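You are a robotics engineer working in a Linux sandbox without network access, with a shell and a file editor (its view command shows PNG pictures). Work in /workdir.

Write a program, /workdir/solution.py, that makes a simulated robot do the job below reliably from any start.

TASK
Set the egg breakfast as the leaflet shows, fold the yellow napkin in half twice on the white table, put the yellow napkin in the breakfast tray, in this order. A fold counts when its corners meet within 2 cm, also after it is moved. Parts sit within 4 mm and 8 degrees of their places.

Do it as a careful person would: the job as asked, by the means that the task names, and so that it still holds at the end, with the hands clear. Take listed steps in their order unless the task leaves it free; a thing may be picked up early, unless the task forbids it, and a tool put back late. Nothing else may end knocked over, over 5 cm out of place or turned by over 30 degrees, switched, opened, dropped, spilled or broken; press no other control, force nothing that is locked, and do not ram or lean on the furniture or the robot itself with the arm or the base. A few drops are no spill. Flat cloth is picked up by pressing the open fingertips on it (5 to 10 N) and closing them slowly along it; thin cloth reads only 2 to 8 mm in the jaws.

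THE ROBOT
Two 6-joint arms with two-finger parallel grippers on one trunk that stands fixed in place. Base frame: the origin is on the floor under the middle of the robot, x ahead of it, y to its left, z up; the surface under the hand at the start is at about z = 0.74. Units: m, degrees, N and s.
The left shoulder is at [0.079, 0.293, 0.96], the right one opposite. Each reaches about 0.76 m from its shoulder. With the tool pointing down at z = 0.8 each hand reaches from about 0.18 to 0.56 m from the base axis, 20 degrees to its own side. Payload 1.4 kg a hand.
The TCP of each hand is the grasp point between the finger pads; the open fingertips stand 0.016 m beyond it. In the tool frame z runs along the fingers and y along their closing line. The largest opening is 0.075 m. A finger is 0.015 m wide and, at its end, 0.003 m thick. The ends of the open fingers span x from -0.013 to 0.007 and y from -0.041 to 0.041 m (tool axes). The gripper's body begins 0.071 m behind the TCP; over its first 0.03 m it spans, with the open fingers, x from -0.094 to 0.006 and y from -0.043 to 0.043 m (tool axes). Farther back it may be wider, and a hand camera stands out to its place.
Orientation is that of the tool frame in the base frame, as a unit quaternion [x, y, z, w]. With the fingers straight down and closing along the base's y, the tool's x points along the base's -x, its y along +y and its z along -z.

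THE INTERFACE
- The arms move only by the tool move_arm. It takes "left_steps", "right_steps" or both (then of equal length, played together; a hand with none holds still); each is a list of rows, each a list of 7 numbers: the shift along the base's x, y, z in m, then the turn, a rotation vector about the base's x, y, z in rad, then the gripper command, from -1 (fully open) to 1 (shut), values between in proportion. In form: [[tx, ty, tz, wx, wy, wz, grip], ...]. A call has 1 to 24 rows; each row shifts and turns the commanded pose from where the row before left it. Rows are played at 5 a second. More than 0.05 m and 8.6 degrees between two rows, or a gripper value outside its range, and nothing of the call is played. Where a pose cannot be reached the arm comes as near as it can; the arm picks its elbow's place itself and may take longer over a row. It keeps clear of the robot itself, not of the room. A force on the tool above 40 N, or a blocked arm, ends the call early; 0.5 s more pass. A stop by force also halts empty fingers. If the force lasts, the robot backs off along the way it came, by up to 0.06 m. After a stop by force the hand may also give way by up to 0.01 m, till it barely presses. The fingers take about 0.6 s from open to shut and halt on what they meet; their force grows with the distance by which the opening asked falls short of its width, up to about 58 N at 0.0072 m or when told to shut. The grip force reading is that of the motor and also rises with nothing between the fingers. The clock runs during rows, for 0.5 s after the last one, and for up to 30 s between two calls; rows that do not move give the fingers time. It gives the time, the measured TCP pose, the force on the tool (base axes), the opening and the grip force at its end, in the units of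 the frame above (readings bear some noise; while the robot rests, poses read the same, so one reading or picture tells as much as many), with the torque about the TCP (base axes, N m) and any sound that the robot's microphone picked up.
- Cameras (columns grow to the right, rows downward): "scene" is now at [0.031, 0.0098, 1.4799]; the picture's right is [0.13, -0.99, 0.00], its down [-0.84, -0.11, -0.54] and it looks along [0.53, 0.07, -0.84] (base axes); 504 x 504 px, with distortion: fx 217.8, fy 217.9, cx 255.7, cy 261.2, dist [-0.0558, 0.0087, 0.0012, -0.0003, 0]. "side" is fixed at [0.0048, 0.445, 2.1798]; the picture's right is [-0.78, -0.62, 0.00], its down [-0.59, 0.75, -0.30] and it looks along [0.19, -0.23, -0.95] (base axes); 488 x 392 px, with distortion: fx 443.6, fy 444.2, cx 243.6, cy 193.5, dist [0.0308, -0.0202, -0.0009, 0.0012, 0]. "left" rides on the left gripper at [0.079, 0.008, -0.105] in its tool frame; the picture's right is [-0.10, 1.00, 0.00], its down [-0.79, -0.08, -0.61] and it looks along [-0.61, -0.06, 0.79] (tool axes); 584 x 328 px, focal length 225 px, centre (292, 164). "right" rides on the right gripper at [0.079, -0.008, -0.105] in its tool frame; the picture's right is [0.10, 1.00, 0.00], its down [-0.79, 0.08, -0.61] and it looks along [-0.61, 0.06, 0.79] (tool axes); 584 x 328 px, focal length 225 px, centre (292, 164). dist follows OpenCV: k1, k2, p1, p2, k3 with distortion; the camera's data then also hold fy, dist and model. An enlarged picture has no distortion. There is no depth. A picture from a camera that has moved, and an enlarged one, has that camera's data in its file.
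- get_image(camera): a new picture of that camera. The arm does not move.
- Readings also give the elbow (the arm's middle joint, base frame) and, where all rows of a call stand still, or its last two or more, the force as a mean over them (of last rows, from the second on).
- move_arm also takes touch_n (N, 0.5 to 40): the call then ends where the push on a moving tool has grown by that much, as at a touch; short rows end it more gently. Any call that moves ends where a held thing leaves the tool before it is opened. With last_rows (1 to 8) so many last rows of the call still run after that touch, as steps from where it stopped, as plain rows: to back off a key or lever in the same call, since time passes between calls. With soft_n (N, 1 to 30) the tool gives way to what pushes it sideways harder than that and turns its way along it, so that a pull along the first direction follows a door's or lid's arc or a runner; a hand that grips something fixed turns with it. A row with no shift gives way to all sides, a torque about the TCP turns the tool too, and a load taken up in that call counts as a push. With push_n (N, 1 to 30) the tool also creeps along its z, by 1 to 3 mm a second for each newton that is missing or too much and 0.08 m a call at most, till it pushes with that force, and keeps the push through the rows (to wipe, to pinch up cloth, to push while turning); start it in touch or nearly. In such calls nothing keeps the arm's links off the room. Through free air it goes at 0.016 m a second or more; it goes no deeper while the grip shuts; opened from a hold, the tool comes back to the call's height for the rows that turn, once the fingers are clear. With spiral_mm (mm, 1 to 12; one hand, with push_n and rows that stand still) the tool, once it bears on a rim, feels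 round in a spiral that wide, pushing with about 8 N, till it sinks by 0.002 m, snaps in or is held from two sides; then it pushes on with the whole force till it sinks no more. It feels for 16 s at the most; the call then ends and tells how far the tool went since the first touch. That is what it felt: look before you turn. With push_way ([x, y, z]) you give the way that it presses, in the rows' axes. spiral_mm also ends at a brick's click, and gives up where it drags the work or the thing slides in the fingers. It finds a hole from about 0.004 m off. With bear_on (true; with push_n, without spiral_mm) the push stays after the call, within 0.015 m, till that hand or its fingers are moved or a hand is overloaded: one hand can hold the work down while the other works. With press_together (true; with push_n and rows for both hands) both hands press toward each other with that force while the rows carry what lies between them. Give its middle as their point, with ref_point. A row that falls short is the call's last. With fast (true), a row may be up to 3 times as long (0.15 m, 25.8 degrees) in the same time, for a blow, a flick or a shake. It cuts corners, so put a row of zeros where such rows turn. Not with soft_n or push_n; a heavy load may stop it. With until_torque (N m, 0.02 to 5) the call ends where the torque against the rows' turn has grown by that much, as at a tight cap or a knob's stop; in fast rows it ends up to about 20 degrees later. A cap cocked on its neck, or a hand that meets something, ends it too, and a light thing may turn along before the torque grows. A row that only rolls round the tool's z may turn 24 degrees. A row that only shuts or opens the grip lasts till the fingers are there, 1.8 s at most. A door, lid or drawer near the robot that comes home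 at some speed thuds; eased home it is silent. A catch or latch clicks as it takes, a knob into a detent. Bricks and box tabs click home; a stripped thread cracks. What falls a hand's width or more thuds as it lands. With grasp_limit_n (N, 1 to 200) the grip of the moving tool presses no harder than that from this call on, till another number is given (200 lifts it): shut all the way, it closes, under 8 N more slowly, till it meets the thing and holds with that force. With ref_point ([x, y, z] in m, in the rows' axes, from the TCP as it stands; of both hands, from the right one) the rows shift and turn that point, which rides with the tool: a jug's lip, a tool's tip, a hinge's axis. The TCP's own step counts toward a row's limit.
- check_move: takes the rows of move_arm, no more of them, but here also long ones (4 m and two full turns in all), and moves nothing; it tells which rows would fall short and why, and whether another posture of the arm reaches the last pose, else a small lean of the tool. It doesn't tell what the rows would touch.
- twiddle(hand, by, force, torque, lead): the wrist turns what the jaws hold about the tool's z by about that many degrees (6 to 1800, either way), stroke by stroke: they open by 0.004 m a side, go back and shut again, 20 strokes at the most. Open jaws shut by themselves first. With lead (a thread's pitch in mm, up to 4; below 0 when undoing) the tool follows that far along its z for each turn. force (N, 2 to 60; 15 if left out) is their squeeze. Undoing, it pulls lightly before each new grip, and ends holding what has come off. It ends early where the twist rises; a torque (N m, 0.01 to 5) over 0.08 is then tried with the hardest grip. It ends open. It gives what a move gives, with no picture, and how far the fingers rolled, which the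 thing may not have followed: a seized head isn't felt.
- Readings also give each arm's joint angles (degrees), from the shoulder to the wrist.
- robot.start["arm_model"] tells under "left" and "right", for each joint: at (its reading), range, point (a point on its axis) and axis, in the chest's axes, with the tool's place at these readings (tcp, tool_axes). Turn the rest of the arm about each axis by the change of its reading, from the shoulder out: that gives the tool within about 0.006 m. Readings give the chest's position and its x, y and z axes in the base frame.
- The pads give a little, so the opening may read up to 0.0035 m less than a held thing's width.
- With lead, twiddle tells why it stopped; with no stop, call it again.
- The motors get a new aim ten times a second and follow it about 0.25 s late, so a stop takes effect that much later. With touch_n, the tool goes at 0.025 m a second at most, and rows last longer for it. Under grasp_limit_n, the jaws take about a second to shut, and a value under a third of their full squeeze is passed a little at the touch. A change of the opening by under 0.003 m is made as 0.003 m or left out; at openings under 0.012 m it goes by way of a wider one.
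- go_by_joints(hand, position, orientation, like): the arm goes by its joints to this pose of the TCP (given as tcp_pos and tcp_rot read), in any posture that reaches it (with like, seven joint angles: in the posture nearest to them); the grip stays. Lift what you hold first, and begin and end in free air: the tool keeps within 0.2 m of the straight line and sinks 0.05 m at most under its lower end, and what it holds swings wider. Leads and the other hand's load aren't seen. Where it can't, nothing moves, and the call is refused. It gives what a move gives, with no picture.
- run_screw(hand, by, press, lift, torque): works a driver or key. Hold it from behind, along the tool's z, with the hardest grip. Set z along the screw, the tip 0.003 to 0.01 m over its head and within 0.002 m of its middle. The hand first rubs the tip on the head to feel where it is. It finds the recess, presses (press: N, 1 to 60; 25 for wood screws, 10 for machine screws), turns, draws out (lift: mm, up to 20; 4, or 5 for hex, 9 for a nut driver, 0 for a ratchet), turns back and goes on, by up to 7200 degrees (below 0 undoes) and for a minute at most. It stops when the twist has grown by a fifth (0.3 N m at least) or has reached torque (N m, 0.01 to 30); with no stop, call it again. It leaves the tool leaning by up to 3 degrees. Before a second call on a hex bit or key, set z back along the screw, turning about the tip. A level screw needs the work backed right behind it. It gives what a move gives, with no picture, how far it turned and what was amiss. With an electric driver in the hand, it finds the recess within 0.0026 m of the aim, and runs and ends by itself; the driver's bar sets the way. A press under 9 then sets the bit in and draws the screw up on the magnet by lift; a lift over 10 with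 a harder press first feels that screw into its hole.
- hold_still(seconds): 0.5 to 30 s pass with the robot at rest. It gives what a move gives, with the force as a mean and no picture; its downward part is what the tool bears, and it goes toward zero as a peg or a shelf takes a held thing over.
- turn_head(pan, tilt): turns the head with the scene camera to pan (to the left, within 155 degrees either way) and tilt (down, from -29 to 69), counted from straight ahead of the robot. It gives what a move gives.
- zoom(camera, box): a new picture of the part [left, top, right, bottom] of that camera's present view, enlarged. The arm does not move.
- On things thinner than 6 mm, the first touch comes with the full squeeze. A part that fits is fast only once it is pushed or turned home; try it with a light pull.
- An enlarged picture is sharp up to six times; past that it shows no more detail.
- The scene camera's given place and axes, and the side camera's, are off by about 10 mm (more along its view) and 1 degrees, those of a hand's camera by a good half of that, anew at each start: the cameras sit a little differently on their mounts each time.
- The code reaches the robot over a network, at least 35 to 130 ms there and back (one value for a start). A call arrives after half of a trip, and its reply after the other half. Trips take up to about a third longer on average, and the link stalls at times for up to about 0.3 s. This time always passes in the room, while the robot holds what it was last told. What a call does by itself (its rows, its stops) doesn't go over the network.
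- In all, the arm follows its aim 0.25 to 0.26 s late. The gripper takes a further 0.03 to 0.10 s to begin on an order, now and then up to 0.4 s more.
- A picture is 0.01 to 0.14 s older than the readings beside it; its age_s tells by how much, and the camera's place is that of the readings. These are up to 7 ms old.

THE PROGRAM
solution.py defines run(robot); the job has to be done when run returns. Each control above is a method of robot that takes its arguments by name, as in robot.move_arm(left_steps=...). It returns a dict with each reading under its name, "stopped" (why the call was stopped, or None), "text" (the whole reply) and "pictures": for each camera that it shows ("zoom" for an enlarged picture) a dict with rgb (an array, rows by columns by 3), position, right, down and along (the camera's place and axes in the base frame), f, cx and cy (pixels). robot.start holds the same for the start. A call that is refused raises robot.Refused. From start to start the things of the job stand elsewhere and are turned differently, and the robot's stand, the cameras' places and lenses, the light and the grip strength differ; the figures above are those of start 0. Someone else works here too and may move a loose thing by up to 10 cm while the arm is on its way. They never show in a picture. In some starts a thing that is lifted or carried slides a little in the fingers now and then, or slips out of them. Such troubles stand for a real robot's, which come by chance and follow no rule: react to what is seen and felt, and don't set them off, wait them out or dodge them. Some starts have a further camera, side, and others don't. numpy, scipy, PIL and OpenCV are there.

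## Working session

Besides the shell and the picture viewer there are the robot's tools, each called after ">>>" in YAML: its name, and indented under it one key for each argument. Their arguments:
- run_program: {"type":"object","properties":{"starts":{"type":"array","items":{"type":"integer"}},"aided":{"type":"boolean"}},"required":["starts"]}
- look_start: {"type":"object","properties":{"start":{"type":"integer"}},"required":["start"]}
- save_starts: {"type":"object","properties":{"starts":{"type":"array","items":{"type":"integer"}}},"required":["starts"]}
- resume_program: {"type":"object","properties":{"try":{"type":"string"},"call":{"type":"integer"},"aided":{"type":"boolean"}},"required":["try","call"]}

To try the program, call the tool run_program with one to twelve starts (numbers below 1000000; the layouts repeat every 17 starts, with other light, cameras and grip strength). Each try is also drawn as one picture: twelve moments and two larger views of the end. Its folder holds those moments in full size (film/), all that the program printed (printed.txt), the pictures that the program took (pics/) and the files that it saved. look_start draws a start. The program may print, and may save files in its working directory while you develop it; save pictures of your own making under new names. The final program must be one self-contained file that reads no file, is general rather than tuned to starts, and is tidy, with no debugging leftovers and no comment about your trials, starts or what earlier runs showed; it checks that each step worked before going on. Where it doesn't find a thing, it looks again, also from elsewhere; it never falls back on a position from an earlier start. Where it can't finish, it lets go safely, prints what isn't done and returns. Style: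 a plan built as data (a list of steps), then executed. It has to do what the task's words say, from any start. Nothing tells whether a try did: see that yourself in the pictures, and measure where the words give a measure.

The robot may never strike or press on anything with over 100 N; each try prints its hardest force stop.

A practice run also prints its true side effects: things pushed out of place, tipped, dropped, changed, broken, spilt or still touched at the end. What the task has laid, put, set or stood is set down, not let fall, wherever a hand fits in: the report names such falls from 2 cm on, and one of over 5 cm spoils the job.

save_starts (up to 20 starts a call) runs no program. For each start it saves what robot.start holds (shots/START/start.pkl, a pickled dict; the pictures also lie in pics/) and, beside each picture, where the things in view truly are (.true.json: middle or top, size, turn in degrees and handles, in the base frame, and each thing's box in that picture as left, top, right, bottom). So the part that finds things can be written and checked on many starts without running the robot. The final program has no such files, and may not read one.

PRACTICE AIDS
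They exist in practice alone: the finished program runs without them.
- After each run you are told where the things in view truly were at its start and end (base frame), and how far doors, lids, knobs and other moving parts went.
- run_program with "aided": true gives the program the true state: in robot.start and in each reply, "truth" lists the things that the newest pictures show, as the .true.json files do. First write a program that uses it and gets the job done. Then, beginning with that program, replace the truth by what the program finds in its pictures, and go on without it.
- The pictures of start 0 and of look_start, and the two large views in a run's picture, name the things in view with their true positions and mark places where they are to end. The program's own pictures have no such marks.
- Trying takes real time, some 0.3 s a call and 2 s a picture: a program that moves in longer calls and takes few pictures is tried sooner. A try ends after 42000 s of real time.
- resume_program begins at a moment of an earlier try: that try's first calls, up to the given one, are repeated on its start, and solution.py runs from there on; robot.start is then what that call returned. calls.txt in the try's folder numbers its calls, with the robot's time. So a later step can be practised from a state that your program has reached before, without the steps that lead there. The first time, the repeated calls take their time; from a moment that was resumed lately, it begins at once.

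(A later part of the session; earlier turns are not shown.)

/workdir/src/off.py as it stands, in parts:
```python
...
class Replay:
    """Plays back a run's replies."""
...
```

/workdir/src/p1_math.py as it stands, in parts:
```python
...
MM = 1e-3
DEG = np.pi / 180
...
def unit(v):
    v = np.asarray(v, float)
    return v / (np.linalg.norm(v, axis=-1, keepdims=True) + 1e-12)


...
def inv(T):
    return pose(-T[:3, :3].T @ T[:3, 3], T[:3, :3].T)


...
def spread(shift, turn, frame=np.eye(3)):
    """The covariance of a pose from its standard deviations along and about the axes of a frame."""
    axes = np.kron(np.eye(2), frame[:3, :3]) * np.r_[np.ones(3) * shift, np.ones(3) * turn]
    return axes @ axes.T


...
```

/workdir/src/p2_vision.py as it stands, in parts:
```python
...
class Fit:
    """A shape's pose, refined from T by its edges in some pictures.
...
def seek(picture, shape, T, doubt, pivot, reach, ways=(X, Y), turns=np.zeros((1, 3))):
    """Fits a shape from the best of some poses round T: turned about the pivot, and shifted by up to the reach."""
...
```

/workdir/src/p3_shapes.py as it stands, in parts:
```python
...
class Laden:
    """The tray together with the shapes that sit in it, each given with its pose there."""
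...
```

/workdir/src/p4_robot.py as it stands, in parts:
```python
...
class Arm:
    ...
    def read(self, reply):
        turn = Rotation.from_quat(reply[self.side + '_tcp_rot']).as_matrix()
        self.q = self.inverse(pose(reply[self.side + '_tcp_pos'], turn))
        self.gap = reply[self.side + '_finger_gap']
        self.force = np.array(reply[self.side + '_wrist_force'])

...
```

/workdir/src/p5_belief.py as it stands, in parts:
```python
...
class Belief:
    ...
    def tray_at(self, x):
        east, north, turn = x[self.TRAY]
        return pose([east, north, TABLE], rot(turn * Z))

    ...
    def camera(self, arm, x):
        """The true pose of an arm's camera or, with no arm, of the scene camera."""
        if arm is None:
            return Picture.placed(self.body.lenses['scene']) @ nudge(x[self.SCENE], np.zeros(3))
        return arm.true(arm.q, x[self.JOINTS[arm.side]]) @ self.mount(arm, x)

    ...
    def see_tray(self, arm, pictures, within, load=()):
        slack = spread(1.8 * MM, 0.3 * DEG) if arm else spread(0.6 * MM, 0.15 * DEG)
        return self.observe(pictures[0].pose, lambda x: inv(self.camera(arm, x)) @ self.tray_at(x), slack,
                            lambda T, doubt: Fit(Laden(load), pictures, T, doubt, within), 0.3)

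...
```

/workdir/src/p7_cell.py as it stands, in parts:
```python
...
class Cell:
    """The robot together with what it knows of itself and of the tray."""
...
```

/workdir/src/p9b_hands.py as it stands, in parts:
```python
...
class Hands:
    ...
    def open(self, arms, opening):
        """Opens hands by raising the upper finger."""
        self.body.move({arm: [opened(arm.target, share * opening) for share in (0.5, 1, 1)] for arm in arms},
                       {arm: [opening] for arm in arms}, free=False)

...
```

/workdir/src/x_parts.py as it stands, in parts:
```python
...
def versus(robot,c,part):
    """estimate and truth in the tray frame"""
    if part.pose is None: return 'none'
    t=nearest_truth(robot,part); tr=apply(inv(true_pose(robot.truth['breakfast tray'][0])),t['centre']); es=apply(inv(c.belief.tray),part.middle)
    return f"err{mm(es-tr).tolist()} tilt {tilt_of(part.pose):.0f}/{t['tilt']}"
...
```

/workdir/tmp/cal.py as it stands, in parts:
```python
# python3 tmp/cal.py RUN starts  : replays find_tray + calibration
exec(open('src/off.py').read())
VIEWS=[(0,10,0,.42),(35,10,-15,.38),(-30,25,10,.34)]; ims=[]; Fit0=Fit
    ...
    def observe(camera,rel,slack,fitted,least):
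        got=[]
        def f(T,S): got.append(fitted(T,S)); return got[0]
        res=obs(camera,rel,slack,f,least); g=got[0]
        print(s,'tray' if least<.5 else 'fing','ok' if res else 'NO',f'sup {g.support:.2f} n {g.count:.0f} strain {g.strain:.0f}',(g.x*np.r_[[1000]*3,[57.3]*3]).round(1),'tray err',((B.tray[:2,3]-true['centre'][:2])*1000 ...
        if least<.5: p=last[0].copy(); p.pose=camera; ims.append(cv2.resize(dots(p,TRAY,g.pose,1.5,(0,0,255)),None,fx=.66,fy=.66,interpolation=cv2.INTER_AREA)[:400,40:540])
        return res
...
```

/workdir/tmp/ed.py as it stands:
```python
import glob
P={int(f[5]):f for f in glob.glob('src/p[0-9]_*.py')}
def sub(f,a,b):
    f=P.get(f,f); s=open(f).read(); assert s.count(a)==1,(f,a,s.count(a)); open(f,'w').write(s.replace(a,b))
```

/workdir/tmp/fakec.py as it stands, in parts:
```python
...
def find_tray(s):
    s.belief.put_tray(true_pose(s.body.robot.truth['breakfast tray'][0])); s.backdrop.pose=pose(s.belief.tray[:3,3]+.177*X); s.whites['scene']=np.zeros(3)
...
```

```bash
cd /workdir && grep -n "see_tray\|find_tray\|\.calibrate" src/p*.py src/x_parts.py | cut -c1-200; sed -n '/^def tray_guess/,/^def /p' src/p6_find.py; sed -n '/^class Laden/,/^class /p' src/p3_shapes.py; cat > tmp/ft.py <<'EOF'
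# scene fits of all recorded starts
exec(open('src/off.py').read())
for d in sorted(glob.glob('runs/02[5-8]_start*')):
    r=Replay(d); c=Cell(r); L,R=c.body.arms; B=c.belief; true=[t for t in r.start['truth'] if t['name']=='breakfast tray'][0]
    zs=[k for k,l in enumerate(r.log) if l[0]=='zoom'][:2]; r.k=zs[0]-1; got=[]; see=B.see_tray
    def st(*a,**k): got.append(see(*a,**k)); return got[-1]
    B.see_tray=st; t=time.time()
    try: c.find_tray()
    except Replay.End as e: print(d,e); continue
    print(d[5:].replace('start',''),f'{got[-1].support:.2f}',(B.x[2]*1000).round(),end=' | ')
EOF
python3 tmp/ft.py
```

```text
src/p5_belief.py:93:    def see_tray(self, arm, pictures, within, load=()):
src/p7_cell.py:79:    def find_tray(self):
src/p7_cell.py:94:            if belief.see_tray(None, [picture], 8 * MM):
src/p7_cell.py:125:            fit = belief.see_tray(arm, [picture], 40 * MM if good == 0 else 15 * MM)
src/p8_parts.py:79:    def see_tray(self, arm, pictures, within):
src/p8_parts.py:82:        fit = self.belief.see_tray(arm, [self.veiled(picture) for picture in pictures], within, load)
src/p8_parts.py:97:            if self.see_tray(None, [picture], 12 * MM):
src/p8_parts.py:99:            self.cell.find_tray()
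src/p8_parts.py:185:            if self.see_tray(self.arm, [whole, picture], within):
src/p9c_folder.py:131:            self.cell.find_tray()
src/x_parts.py:31:    g['seek']=seek1; g['likelier']=lk1; see=c.belief.see_tray
src/x_parts.py:33:    c.belief.see_tray=see1
def tray_guess(picture):
    """The pose, but for a half turn, of the patch of wood that is most like the tray."""
    cell = 4 * MM
    xs, ys = np.arange(0.1, 0.9, cell), np.arange(-0.7, 0.7, cell)
    pixels = picture.project(lattice(xs[:, None] * X + (TABLE + 0.01) * Z, ys[:, None] * Y)).reshape(len(xs), -1, 2)
    wood = (is_wood(sample(picture.channels, pixels) - picture.white()) & picture.shows(pixels)).astype(np.float32)
    steps = np.arange(-60, 61)[:, None] * cell
    offsets, found = lattice(steps * X, steps * Y), []
    for turn in np.arange(0, np.pi, 4 * DEG):
        out = (np.abs(offsets @ rot(turn * Z))[:, :2] - TRAY.HALF).max(1).reshape(len(steps), -1)
        stencil = (out < 0) / (out < 0).sum() - (np.abs(out - 0.012) < 0.012) / (np.abs(out - 0.012) < 0.012).sum()
        _, score, _, (j, i) = cv2.minMaxLoc(cv2.filter2D(wood, -1, stencil, borderType=cv2.BORDER_CONSTANT))
        found.append((score, xs[i], ys[j], turn))
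    score, x, y, turn = max(found)
    return pose([x, y, TABLE], rot(turn * Z)) if score > 0.4 else None


def colour_share(picture, white, shape, T, shifts=np.zeros((1, 3))):
class Laden:
    """The tray together with the shapes that sit in it, each given with its pose there."""

    def __init__(self, load):
        self.load = load

    def edges(self, eye, f):
        sets = []
        for shape, T in [(TRAY, pose()), *self.load]:
            for edges, detector in shape.edges(apply(inv(T), eye), f):
                edges = np.c_[apply(T, edges[:, :3]), edges[:, 3:] @ T[:3, :3].T]
                for other, U in self.load:
                    if other is not shape:
                        rays = unit(eye - edges[:, :3])
                        nearest = ((apply(U, other.middle) - edges[:, :3]) * rays).sum(1)
                        steps = np.maximum(nearest[:, None] + np.arange(-32, 33, 4) * MM, 3 * MM)
                        edges = edges[other.distance(apply(inv(U), edges[:, None, :3] + steps[..., None] * rays[:, None])).min(1) > MM]
                sets.append((edges, detector))
        return sets


TRAY = Tray()
CUP = Turned([(19.1, 0), (19.1, 6.5), (8.5, 10.5), (8.5, 15.8), (15.2, 21.4), (22.4, 31.3), (23.6, 40.5), (22.8, 41.5)],
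             36, 84, is_blue, (14, 38), [(19.8, 41.5)])
SALT, PEPPER = (Turned([(r - 0.1, 0), (r, 0.2), (r, 48.4), (12, 54.7)], 36, 90, colour, (10, 36), [(r, 42.2), (12, 54.7)])
                for r, colour in ((15.85, is_pale), (15.7, is_dark)))
BROWN_EGG, WHITE_EGG = Egg(is_brown), Egg(is_ivory)
SPOON = Spoon(is_golden)


class Fingers:
025_68 0.81 -3.0 | 025_69 0.83 8.0 | 025_70 0.75 -13.0 | 025_72 0.76 -1.0 | 025_76 0.82 14.0 | 025_77 0.39 -35.0 | 025_78 0.73 -5.0 | 025_79 0.73 12.0 | 025_81 0.62 3.0 | 025_82 0.60 -13.0 | 025_83 0.71 -9.0 | 025_84 0.76 4.0 | 026_100 0.72 2.0 | 026_101 0.71 -7.0 | 026_85 0.81 -0.0 | 026_87 0.72 -7.0 | 026_88 0.71 -3.0 | 026_89 0.74 6.0 | 026_91 0.75 -15.0 | 026_93 0.84 -4.0 | 026_94 0.71 -10.0 | 026_95 0.73 9.0 | 026_98 0.65 18.0 | 026_99 0.62 -2.0 | 027_102 0.82 10.0 | 027_103 0.76 -18.0 | 027_104 0.70 -14.0 | 027_105 0.77 -15.0 | 027_107 0.74 18.0 | 027_108 0.75 -11.0 | 027_110 0.83 20.0 | 027_111 0.71 -14.0 | 027_112 0.78 -11.0 | 027_115 0.64 -2.0 | 027_116 0.61 -1.0 | 027_118 0.77 2.0 | 028_119 0.82 5.0 | 028_120 0.81 10.0 | 028_121 0.70 -16.0 | 028_122 0.77 -0.0 | 028_123 0.76 -5.0 | 028_124 0.71 -19.0 | 028_125 0.75 -1.0 | 028_128 0.71 -1.0 | 028_129 0.46 1.0 | 028_132 0.65 -4.0 | 028_133 0.60 11.0 | 028_135 0.77 -2.0 | 
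```

```bash
cd /workdir && cp -r src tmp/src_bak_ctx17 && python3 - <<'EOF'
exec(open('tmp/ed.py').read())
sub(5,'''    def see_tray(self, arm, pictures, within, load=()):
        slack = spread(1.8 * MM, 0.3 * DEG) if arm else spread(0.6 * MM, 0.15 * DEG)
        return self.observe(pictures[0].pose, lambda x: inv(self.camera(arm, x)) @ self.tray_at(x), slack,
                            lambda T, doubt: Fit(Laden(load), pictures, T, doubt, within), 0.3)
''','''    def see_tray(self, arm, pictures, within, load=(), search=False):
        """Learns from the tray's edges, which lie `within` some distance of where they should, or have to be searched for."""
        def fitted(T, doubt):
            fits = [Fit(Laden(load), pictures, T, doubt, within)]
            if search and fits[0].support < 0.75:
                ways, turns = ((X, Y), (0, -4, 4)) if arm else ((X, Y, 2.5 * unit(pictures[0].eye - T[:3, 3])), (0, -1, 1))
                fits.append(seek(pictures[0], Laden(load), T, doubt, T[:3, 3], 2 * within, ways, np.outer(turns, DEG * Z)))
            return max(fits, key=lambda fit: fit.support)

        slack = spread(1.8 * MM, 0.3 * DEG) if arm else spread(0.6 * MM, 0.15 * DEG)
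        return self.observe(pictures[0].pose, lambda x: inv(self.camera(arm, x)) @ self.tray_at(x), slack, fitted, 0.3)
''')
sub(7,"belief.see_tray(None, [picture], 8 * MM)","belief.see_tray(None, [picture], 8 * MM, search=True)")
sub(7,"40 * MM if good == 0 else 15 * MM)","15 * MM if good else 40 * MM, search=True)")
EOF
python3 tmp/ft.py; echo; python3 tmp/cal.py 028 129 133 | grep tray.[oN] | cut -c1-120
```

```text
025_68 0.81 -3.0 | 025_69 0.83 8.0 | 025_70 0.75 -13.0 | 025_72 0.76 -1.0 | 025_76 0.82 14.0 | 025_77 0.73 -21.0 | 025_78 0.74 -4.0 | 025_79 0.73 12.0 | 025_81 0.62 3.0 | 025_82 0.60 -13.0 | 025_83 0.71 -9.0 | 025_84 0.76 4.0 | 026_100 0.73 4.0 | 026_101 0.71 -7.0 | 026_85 0.81 -0.0 | 026_87 0.72 -7.0 | 026_88 0.71 -2.0 | 026_89 0.75 7.0 | 026_91 0.75 -15.0 | 026_93 0.84 -4.0 | 026_94 0.71 -10.0 | 026_95 0.73 9.0 | 026_98 0.65 19.0 | 026_99 0.62 -2.0 | 027_102 0.82 10.0 | 027_103 0.76 -18.0 | 027_104 0.70 -14.0 | 027_105 0.77 -15.0 | 027_107 0.75 18.0 | 027_108 0.75 -11.0 | 027_110 0.83 20.0 | 027_111 0.71 -14.0 | 027_112 0.78 -11.0 | 027_115 0.64 -2.0 | 027_116 0.61 -1.0 | 027_118 0.77 2.0 | 028_119 0.82 5.0 | 028_120 0.81 10.0 | 028_121 0.70 -16.0 | 028_122 0.77 -0.0 | 028_123 0.76 -5.0 | 028_124 0.71 -20.0 | 028_125 0.30 23.0 | 028_128 0.71 -1.0 | 028_129 0.76 -17.0 | 028_132 0.65 -4.0 | 028_133 0.60 11.0 | 028_135 0.77 -2.0 | 
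129 tray ok sup 0.76 n 578 strain 5 [  2.8  -0.7 -28.4   0.8   1.2  -0.2] tray err [-1.5  2.9] scene [ -0.8  -0.1 -17.  
129 tray ok sup 0.93 n 94 strain 6 [19.6  6.6  6.2  1.7 -2.4 -4.4] tray err [5.2 8.1] scene [ -4.7  -4.2 -14.5   1.4   0
129 tray ok sup 0.92 n 95 strain 3 [-2.2  3.2 -0.8  0.9 -0.2  0.1] tray err [3.8 6. ] scene [ -2.7  -3.3 -15.    1.4   0
129 tray ok sup 0.82 n 98 strain 1 [0.3 0.9 1.7 0.4 0.2 0.2] tray err [4.4 5.3] scene [ -1.4  -3.7 -14.7   1.4   0.4  -0
129 tray ok sup 0.86 n 52 strain 6 [  1.4 -12.5  -0.3  -0.5   0.2   1.1] tray err [4.1 0.9] scene [  3.1  -3.9 -14.4   1
129 tray ok sup 0.94 n 100 strain 2 [-4.3 -1.5 -2.7  0.1  0.1  0.2] tray err [ 3.5 -0.2] scene [  2.7  -3.8 -14.5   1.4 
129 tray ok sup 0.92 n 124 strain 3 [-1.9 -0.9  3.7  0.3 -0.2  0.1] tray err [ 2.9 -1.3] scene [  3.4  -3.6 -14.6   1.4 
133 tray ok sup 0.60 n 669 strain 2 [ 0.2 -0.   7.   0.8  0.4  0. ] tray err [-13.6 -11.6] scene [-1.   2.9 11.2  0.4  0
133 tray ok sup 0.79 n 135 strain 7 [ 9.6 12.9 -5.7  0.3  1.7  0.5] tray err [0.1 0.2] scene [-7.  -6.4 18.1  0.5  0.2 -
133 tray ok sup 0.76 n 219 strain 1 [ 1.   1.5  0.7 -0.3 -0.2 -0.3] tray err [-0.4  2.2] scene [-8.3 -6.  17.8  0.5  0.1
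133 tray ok sup 0.75 n 162 strain 3 [-0.9  1.3  2.4  0.3  0.4  0.2] tray err [0.4 2.3] scene [-7.2 -6.4 18.1  0.5  0.1 -
133 tray ok sup 0.89 n 113 strain 17 [ 11.3 -51.1  26.1  -6.   -4.    1.5] tray err [ 0.  -1.6] scene [-4.2 -6.1 18.1  0
133 tray ok sup 0.69 n 179 strain 1 [ 1.8 -1.2 -1.   0.4  0.   0. ] tray err [ 0.2 -2.9] scene [-3.8 -6.3 18.3  0.5  0.2
133 tray ok sup 0.82 n 189 strain 3 [-1.3 -0.8  3.5 -0.3  0.  -0. ] tray err [ 0.2 -2.4] scene [-4.7 -6.4 18.3  0.5  0.2
```

```bash
cd /workdir && wc -l src/*.py && cat src/p9a* src/p9b*
```

```text
    35 src/dev.py
    25 src/e1.py
    21 src/e10.py
    51 src/e11.py
    38 src/e12.py
    17 src/e13.py
    18 src/e14.py
    19 src/e15.py
    14 src/e16.py
    22 src/e17.py
    53 src/e18.py
    66 src/e19.py
    22 src/e2.py
    68 src/e20.py
    26 src/e21.py
    22 src/e22.py
    15 src/e23.py
     5 src/e24.py
    31 src/e3.py
    23 src/e4.py
    23 src/e5.py
    22 src/e6.py
    22 src/e7.py
    52 src/e8.py
    34 src/e9.py
    52 src/exp_base.py
    32 src/kin.py
    78 src/off.py
   142 src/p1_math.py
   263 src/p2_vision.py
   302 src/p3_shapes.py
   274 src/p4_robot.py
   124 src/p5_belief.py
    71 src/p6_find.py
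   127 src/p7_cell.py
   513 src/p8_parts.py
    74 src/p9a_napkin_sight.py
   161 src/p9b_hands.py
   477 src/p9c_folder.py
    78 src/vis0.py
   119 src/x_cloth.py
    88 src/x_cone.py
   106 src/x_f2.py
    56 src/x_f3.py
   105 src/x_face.py
    30 src/x_flap.py
   130 src/x_fold.py
    74 src/x_parts.py
    79 src/x_spy.py
   107 src/x_two.py
  4406 total

# ---------------------------------------------------------------- seeing the napkin and the table's edges

def is_yellow(tint):
    return tint[..., 1] - tint[..., 2] - 2 * np.maximum(redness(tint), 0) > 0.38


class Outline:
    """The napkin's silhouette in a picture, laid on the level plane at some height over the table.

    Its points are `open` where nothing borders on them that might hide more of the napkin.
    """

    def __init__(self, picture, white, height):
        mask = (is_yellow(picture.channels - white) & (picture.blocked == 0)).astype(np.uint8)
        mask = cv2.morphologyEx(mask, cv2.MORPH_OPEN, np.ones((2, 2)))
        mask = cv2.morphologyEx(mask, cv2.MORPH_CLOSE, np.ones((9, 9)))
        contours = cv2.findContours(mask, cv2.RETR_EXTERNAL, cv2.CHAIN_APPROX_NONE)[0]
        least = 150 + 0.05 * max(map(cv2.contourArea, contours), default=0)
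        contours = [contour[:, 0] for contour in contours if cv2.contourArea(contour) > least]
        if not contours:
            raise Trouble('the napkin is not to be seen')
        self.picture, self.pixels = picture, np.vstack(contours) - 0.5
        self.points = picture.onto(self.pixels, TABLE + height)
        self.open = picture.shows(self.pixels[:, None] + 4 * np.array([[1, 0], [0, 1], [-1, 0], [0, -1]]), 0).all(1)

    def around(self, point, reach):
        return np.linalg.norm(self.points[:, :2] - point[:2], axis=1) < reach

    def outermost(self, among, way):
        """The point, among some, that lies farthest in a direction."""
        index = np.where(among, self.points @ way, -np.inf).argmax()
        if not (among & self.open)[index]:
            raise Trouble("the napkin's hem is not to be seen")
        return self.points[index]

    def corner(self, near, ways, reach):
        """The corner that bounds all layers in two directions, within reach of where it is expected."""
        tip = self.outermost(self.around(near, reach), sum(ways))
        offsets = self.points[self.around(tip, 14 * MM)] - tip
        if (offsets @ sum(ways)).max() > 0:
            raise Trouble("the napkin's corner is not where it should be")
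        return tip + sum((offsets @ way).max() * way for way in ways)

    def square(self, yaw=0.0):
        """The corners of a rectangular outline, anticlockwise from the one on the far right when facing about yaw."""
        (x, y), _, angle = cv2.minAreaRect(self.points[:, :2].astype(np.float32))
        yaw += wrap(4 * (angle * DEG - yaw)) / 4
        ways = [level(yaw + k * np.pi / 2) for k in range(-1, 4)]
        return np.array([self.corner(np.array([x, y]), pair, 1.0) for pair in zip(ways, ways[1:])])

    def in_tool(self, T, depth):
        """The outline in the frame of a tool at T, laid on the plane that lies so far along the fingers."""
        eye = apply(inv(T), self.picture.eye)
        rays = np.c_[(self.pixels - self.picture.centre) / self.picture.f, np.ones(len(self.pixels))]
        rays = rays @ (inv(T) @ self.picture.pose)[:3, :3].T
        return eye + rays * (depth - eye[2]) / rays[:, 2:]


def sides(corners):
    """The ways along a rectangle's near hem to the left and along its left hem away from the robot, at full length."""
    return (corners[1] + corners[2] - corners[0] - corners[3]) / 2, (corners[0] + corners[1] - corners[2] - corners[3]) / 2


def table_edge(picture, white, start, way, along):
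    """How far along `way` the white table ends, looking from the line that runs `along` from a point on it."""
    steps = np.arange(-0.02, 0.25, 0.5 * MM)
    points = lattice(start + np.linspace(0, 1, 80)[:, None] * along, steps[:, None] * way)
    pixels = picture.project(points).reshape(80, -1, 2)
    tint = cv2.GaussianBlur(sample(picture.channels, pixels) - white, (0, 0), 2)
    drop = (tint[:, :-8, 0] - tint[:, 8:, 0]) * picture.shows(pixels[:, 8:]) * (tint[:, :-8, 1] < 0.3) * (tint[:, 8:, 1] < 0.4)
    drop = np.clip(drop, -0.4, 0.4).mean(0)
    begin = np.argmax(drop >= min(0.12, drop.max()))
    return float(start @ way + steps[4 + begin + drop[begin:begin + 16].argmax()])


# ---------------------------------------------------------------- moves for handling cloth

END = np.array([1, 0, 16]) * MM
END_CORNERS = np.array([[6, 0, 16], [-5, 0, 16], [-13, 0, 8]]) * MM


def flat(v):
    return np.asarray(v) * [1, 1, 0]


def on_table(point, height=0.0):
    return flat(point) + (TABLE + height) * Z


def fingertips(T):
    return apply(T, END)


def slanted(yaw, pitch, roll=-90):
    """A tool rotation that points to a heading and that far below level, by default with one finger over the other (degrees)."""
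    return pointing(yaw * DEG, (90 - pitch) * DEG) @ rot(roll * DEG * Z)


def opened(T, opening):
    """The pose in which the lower finger stays where it is at T when the shut hand opens."""
    return shifted(T, np.sign(T[2, 1]) * T[:3, 1] * opening / 2)


def leading(T, gap, normal):
    """The fingertips' corner that first meets a face with this normal; at an upright face, that of the lower finger."""
    corners = lattice(END_CORNERS, np.outer([gap / 2, gap / 2 + 3 * MM, -gap / 2, -gap / 2 - 3 * MM], Y))
    if normal[2] == 0:
        corners = corners[apply(T, corners)[:, 2] < fingertips(T)[2]]
    return corners[(apply(T, corners) @ normal).argmin()]


def against(T, gap, normal, offset):
    """The pose, shifted along the normal, in which the fingertips just meet the plane with that normal and offset."""
    return shifted(T, (offset - apply(T, leading(T, gap, normal)) @ normal) * normal)


def through(keys, speed):
    """For each arm a path that eases its fingertips through its key poses, in step with the other's."""
    tips = {arm: [T @ pose(END) for T in poses] for arm, poses in keys.items()}
    lengths = np.max([[max(norm((B - A)[:3, 3]), 0.14 * norm(rotvec(B @ inv(A)))) for A, B in zip(poses, poses[1:])]
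                      for poses in tips.values()], axis=0)
    marks = np.r_[0, np.cumsum(lengths + 1e-6)]
    places = np.interp(eased(marks[-1], speed) * marks[-1], marks, np.arange(len(marks))) * (1 - 1e-9)
    return {arm: [blend(poses[int(u)], poses[int(u) + 1], u % 1) @ pose(-END) for u in places] for arm, poses in tips.items()}


class Hands:
    """Moves of the fingertips, in which the wrists give way as far as reach and room demand."""
    TURNS = np.array([v for v in lattice(*(np.outer([0, 1, -1], axis) for axis in (X, Y, Z))) if 0 < np.abs(v).sum() < 3])

    def __init__(self, cell):
        self.cell, self.body = cell, cell.body

    def crowding(self, arm, T, opening=4 * MM, others=(), room=8 * MM):
        """The cost of a pose for coming near the joints' limits, the robot's body, the things or the other arm."""
        lacks = [(7 * DEG - arm.margin(T)) / (1.5 * DEG), (12 * MM - arm.guard(T)) / (3 * MM),
                 (room - self.cell.clearance(arm, T, opening, touching=True)) / (2 * MM),
                 (35 * MM - self.cell.apart({**dict(others), arm: T}, opening)) / (8 * MM)]
        return (np.maximum(lacks, 0) ** 2).sum()

    def posture(self, arm, point, wish, leeway=(15, 15, 15), also=(), start=None, **needs):
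        """The pose with the fingertips at a point that keeps nearest to a wished rotation.

        The leeway is in degrees about the tool's axes.  The pose has to be possible `also` when shifted by some offsets.
        """
        def cost(x):
            T = held_at(point, wish @ rot(x), END)
            return ((x / np.radians(leeway)) ** 2).sum() + sum(self.crowding(arm, shifted(T, by), **needs) for by in (0, *also))

        starts = [np.zeros(3)] + ([] if start is None else [rotvec(wish.T @ start[:3, :3])])
        best, x = min(((cost(x), x) for x in starts), key=first)
        turns, step = unit(self.TURNS), 12 * DEG
        while step > DEG and best > 0:
            for k, turn in enumerate(turns):
                value = cost(x + step * turn)
                if value < best - 1e-3:
                    best, x, turns = value, x + step * turn, np.roll(turns, -k, 0)
                    break
            else:
                step /= 2
        return held_at(point, wish @ rot(x), END)

    def glide(self, keys, speed, rest=0, opening=4 * MM):
        """Takes fingertips through keys, each of which gives some arms a point, a wished rotation and its leeway."""
        poses = {arm: [arm.target] for arm in keys[0]}
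        for key in keys:
            for arm, wanted in key.items():
                latest = {other: path[-1] for other, path in poses.items()}
                poses[arm].append(self.posture(arm, *wanted, start=latest[arm], others=latest, opening=opening))
        if self.body.move(through(poses, speed), rest=rest, free=False)['stopped']:
            raise Trouble('a hand has met something')

    def draw(self, ways, speed=0.05):
        """Takes each of some hands through offsets from where it is, without turning it."""
        keys = [{arm: (fingertips(arm.target) + by, arm.target[:3, :3]) for arm, by in zip(ways, offsets)}
                for offsets in zip(*ways.values())]
        self.glide(keys, speed, opening=max(arm.opening for arm in ways))

    def open(self, arms, opening):
        """Opens hands by raising the upper finger."""
        self.body.move({arm: [opened(arm.target, share * opening) for share in (0.5, 1, 1)] for arm in arms},
                       {arm: [opening] for arm in arms}, free=False)

    def touch(self, arm, T, normal, offset, force=5):
        """Presses the fingertips on a face of the table, near the pose T, and learns from where they stop."""
        T, push, share = against(T, arm.opening, normal, offset), -force * normal, 0
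        for depth in np.array([1, 9, 17]) * MM:
            path = arm.line(shifted(T, -depth * normal), 0.035)
            shares = [share] * len(path) + ([1, 1] if share else [0.33, 0.66, 1, 1, 1])
            self.body.move({arm: path}, rest=len(shares) - len(path), free=False, pushes=np.outer(shares, push))
            unhindered, share = arm.true(arm.goal + arm.give(arm.goal, push), arm.errors), 1
            if (fingertips(arm.pose) - fingertips(unhindered)) @ normal > 4.5 * MM:
                return self.cell.belief.feel(arm, leading(arm.pose, arm.opening, normal), normal, offset)
        raise Trouble('the table is not to be felt')

    def stroke(self, arm, keys, opening, force):
        """Presses the fingertips on cloth and slides them through key poses.  Returns how far they have gone."""
        height, low = fingertips(keys[0])[2], shifted(keys[0], 0.025 * Z)
        self.cell.travel({arm: shifted(low, 0.04 * Z)}, {arm: opening})
        self.body.move({arm: arm.line(low, 0.07)}, rest=1)
        self.body.settle({arm: low}, 1.5 * MM, 2)
        self.touch(arm, keys[0], Z, height)
        start = fingertips(arm.pose)
        path = [against(shifted(T, start - fingertips(keys[0])), opening, Z, height) for T in through({arm: keys}, 0.06)[arm]]
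        steps = flat(np.diff([start, *map(fingertips, path)], axis=0))
        pushes = force * (0.25 * steps / np.maximum(np.linalg.norm(steps, axis=1, keepdims=True), MM) - Z)
        self.body.move({arm: path}, rest=2, free=False, pushes=pushes)
        end = fingertips(arm.pose)
        top = self.posture(arm, end + 0.055 * Z, keys[-1][:3, :3])
        self.body.move({arm: [held_at(end + 0.055 * share * Z, blend(keys[-1], top, share ** 2)[:3, :3], END)
                              for share in (0.02, 0.08, 0.2, 0.45, 0.8, 1)]}, free=False)
        return flat(end - start)

    def drag(self, arm, points, wish, leeway, force):
        """Draws cloth along with the shut fingers, through points on its top.  Returns how far they have gone."""
        needs = dict(also=[0.06 * Z + 0.012 * unit(flat(points[-1] - arm.base))], room=12 * MM)
        start = self.posture(arm, points[0], wish, leeway, **needs)
        end = self.posture(arm, points[-1], start[:3, :3], **needs)
        start = self.posture(arm, points[0], end[:3, :3], **needs)
        points = [*points[:-1], points[-1] + 2 * MM * unit(points[-1] - points[-2])]
        keys = [held_at(point, blend(start, end, k / (len(points) - 1))[:3, :3], END) for k, point in enumerate(points)]
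        return self.stroke(arm, keys, 0.0, force)

    def twirl(self, arm, point, angle, opening=0.06):
        """Turns cloth about a point on its top, with the open fingers pressed on it."""
        needs, options = dict(opening=opening, room=12 * MM), []
        for swing in (0, 15, -15, 30):
            middle = heading(point - arm.base) + swing * DEG
            keys = [self.posture(arm, point, pointing(middle + share * angle), (1, 25, 1), [0.05 * Z], **needs)
                    for share in np.linspace(-0.5, 0.5, 4)]
            options.append((sum(self.crowding(arm, T, **needs) + 6 * (1 + T[2, 2]) for T in keys), keys))
            if options[-1][0] < 2:
                break
        self.stroke(arm, min(options, key=first)[1], opening, 6)
```

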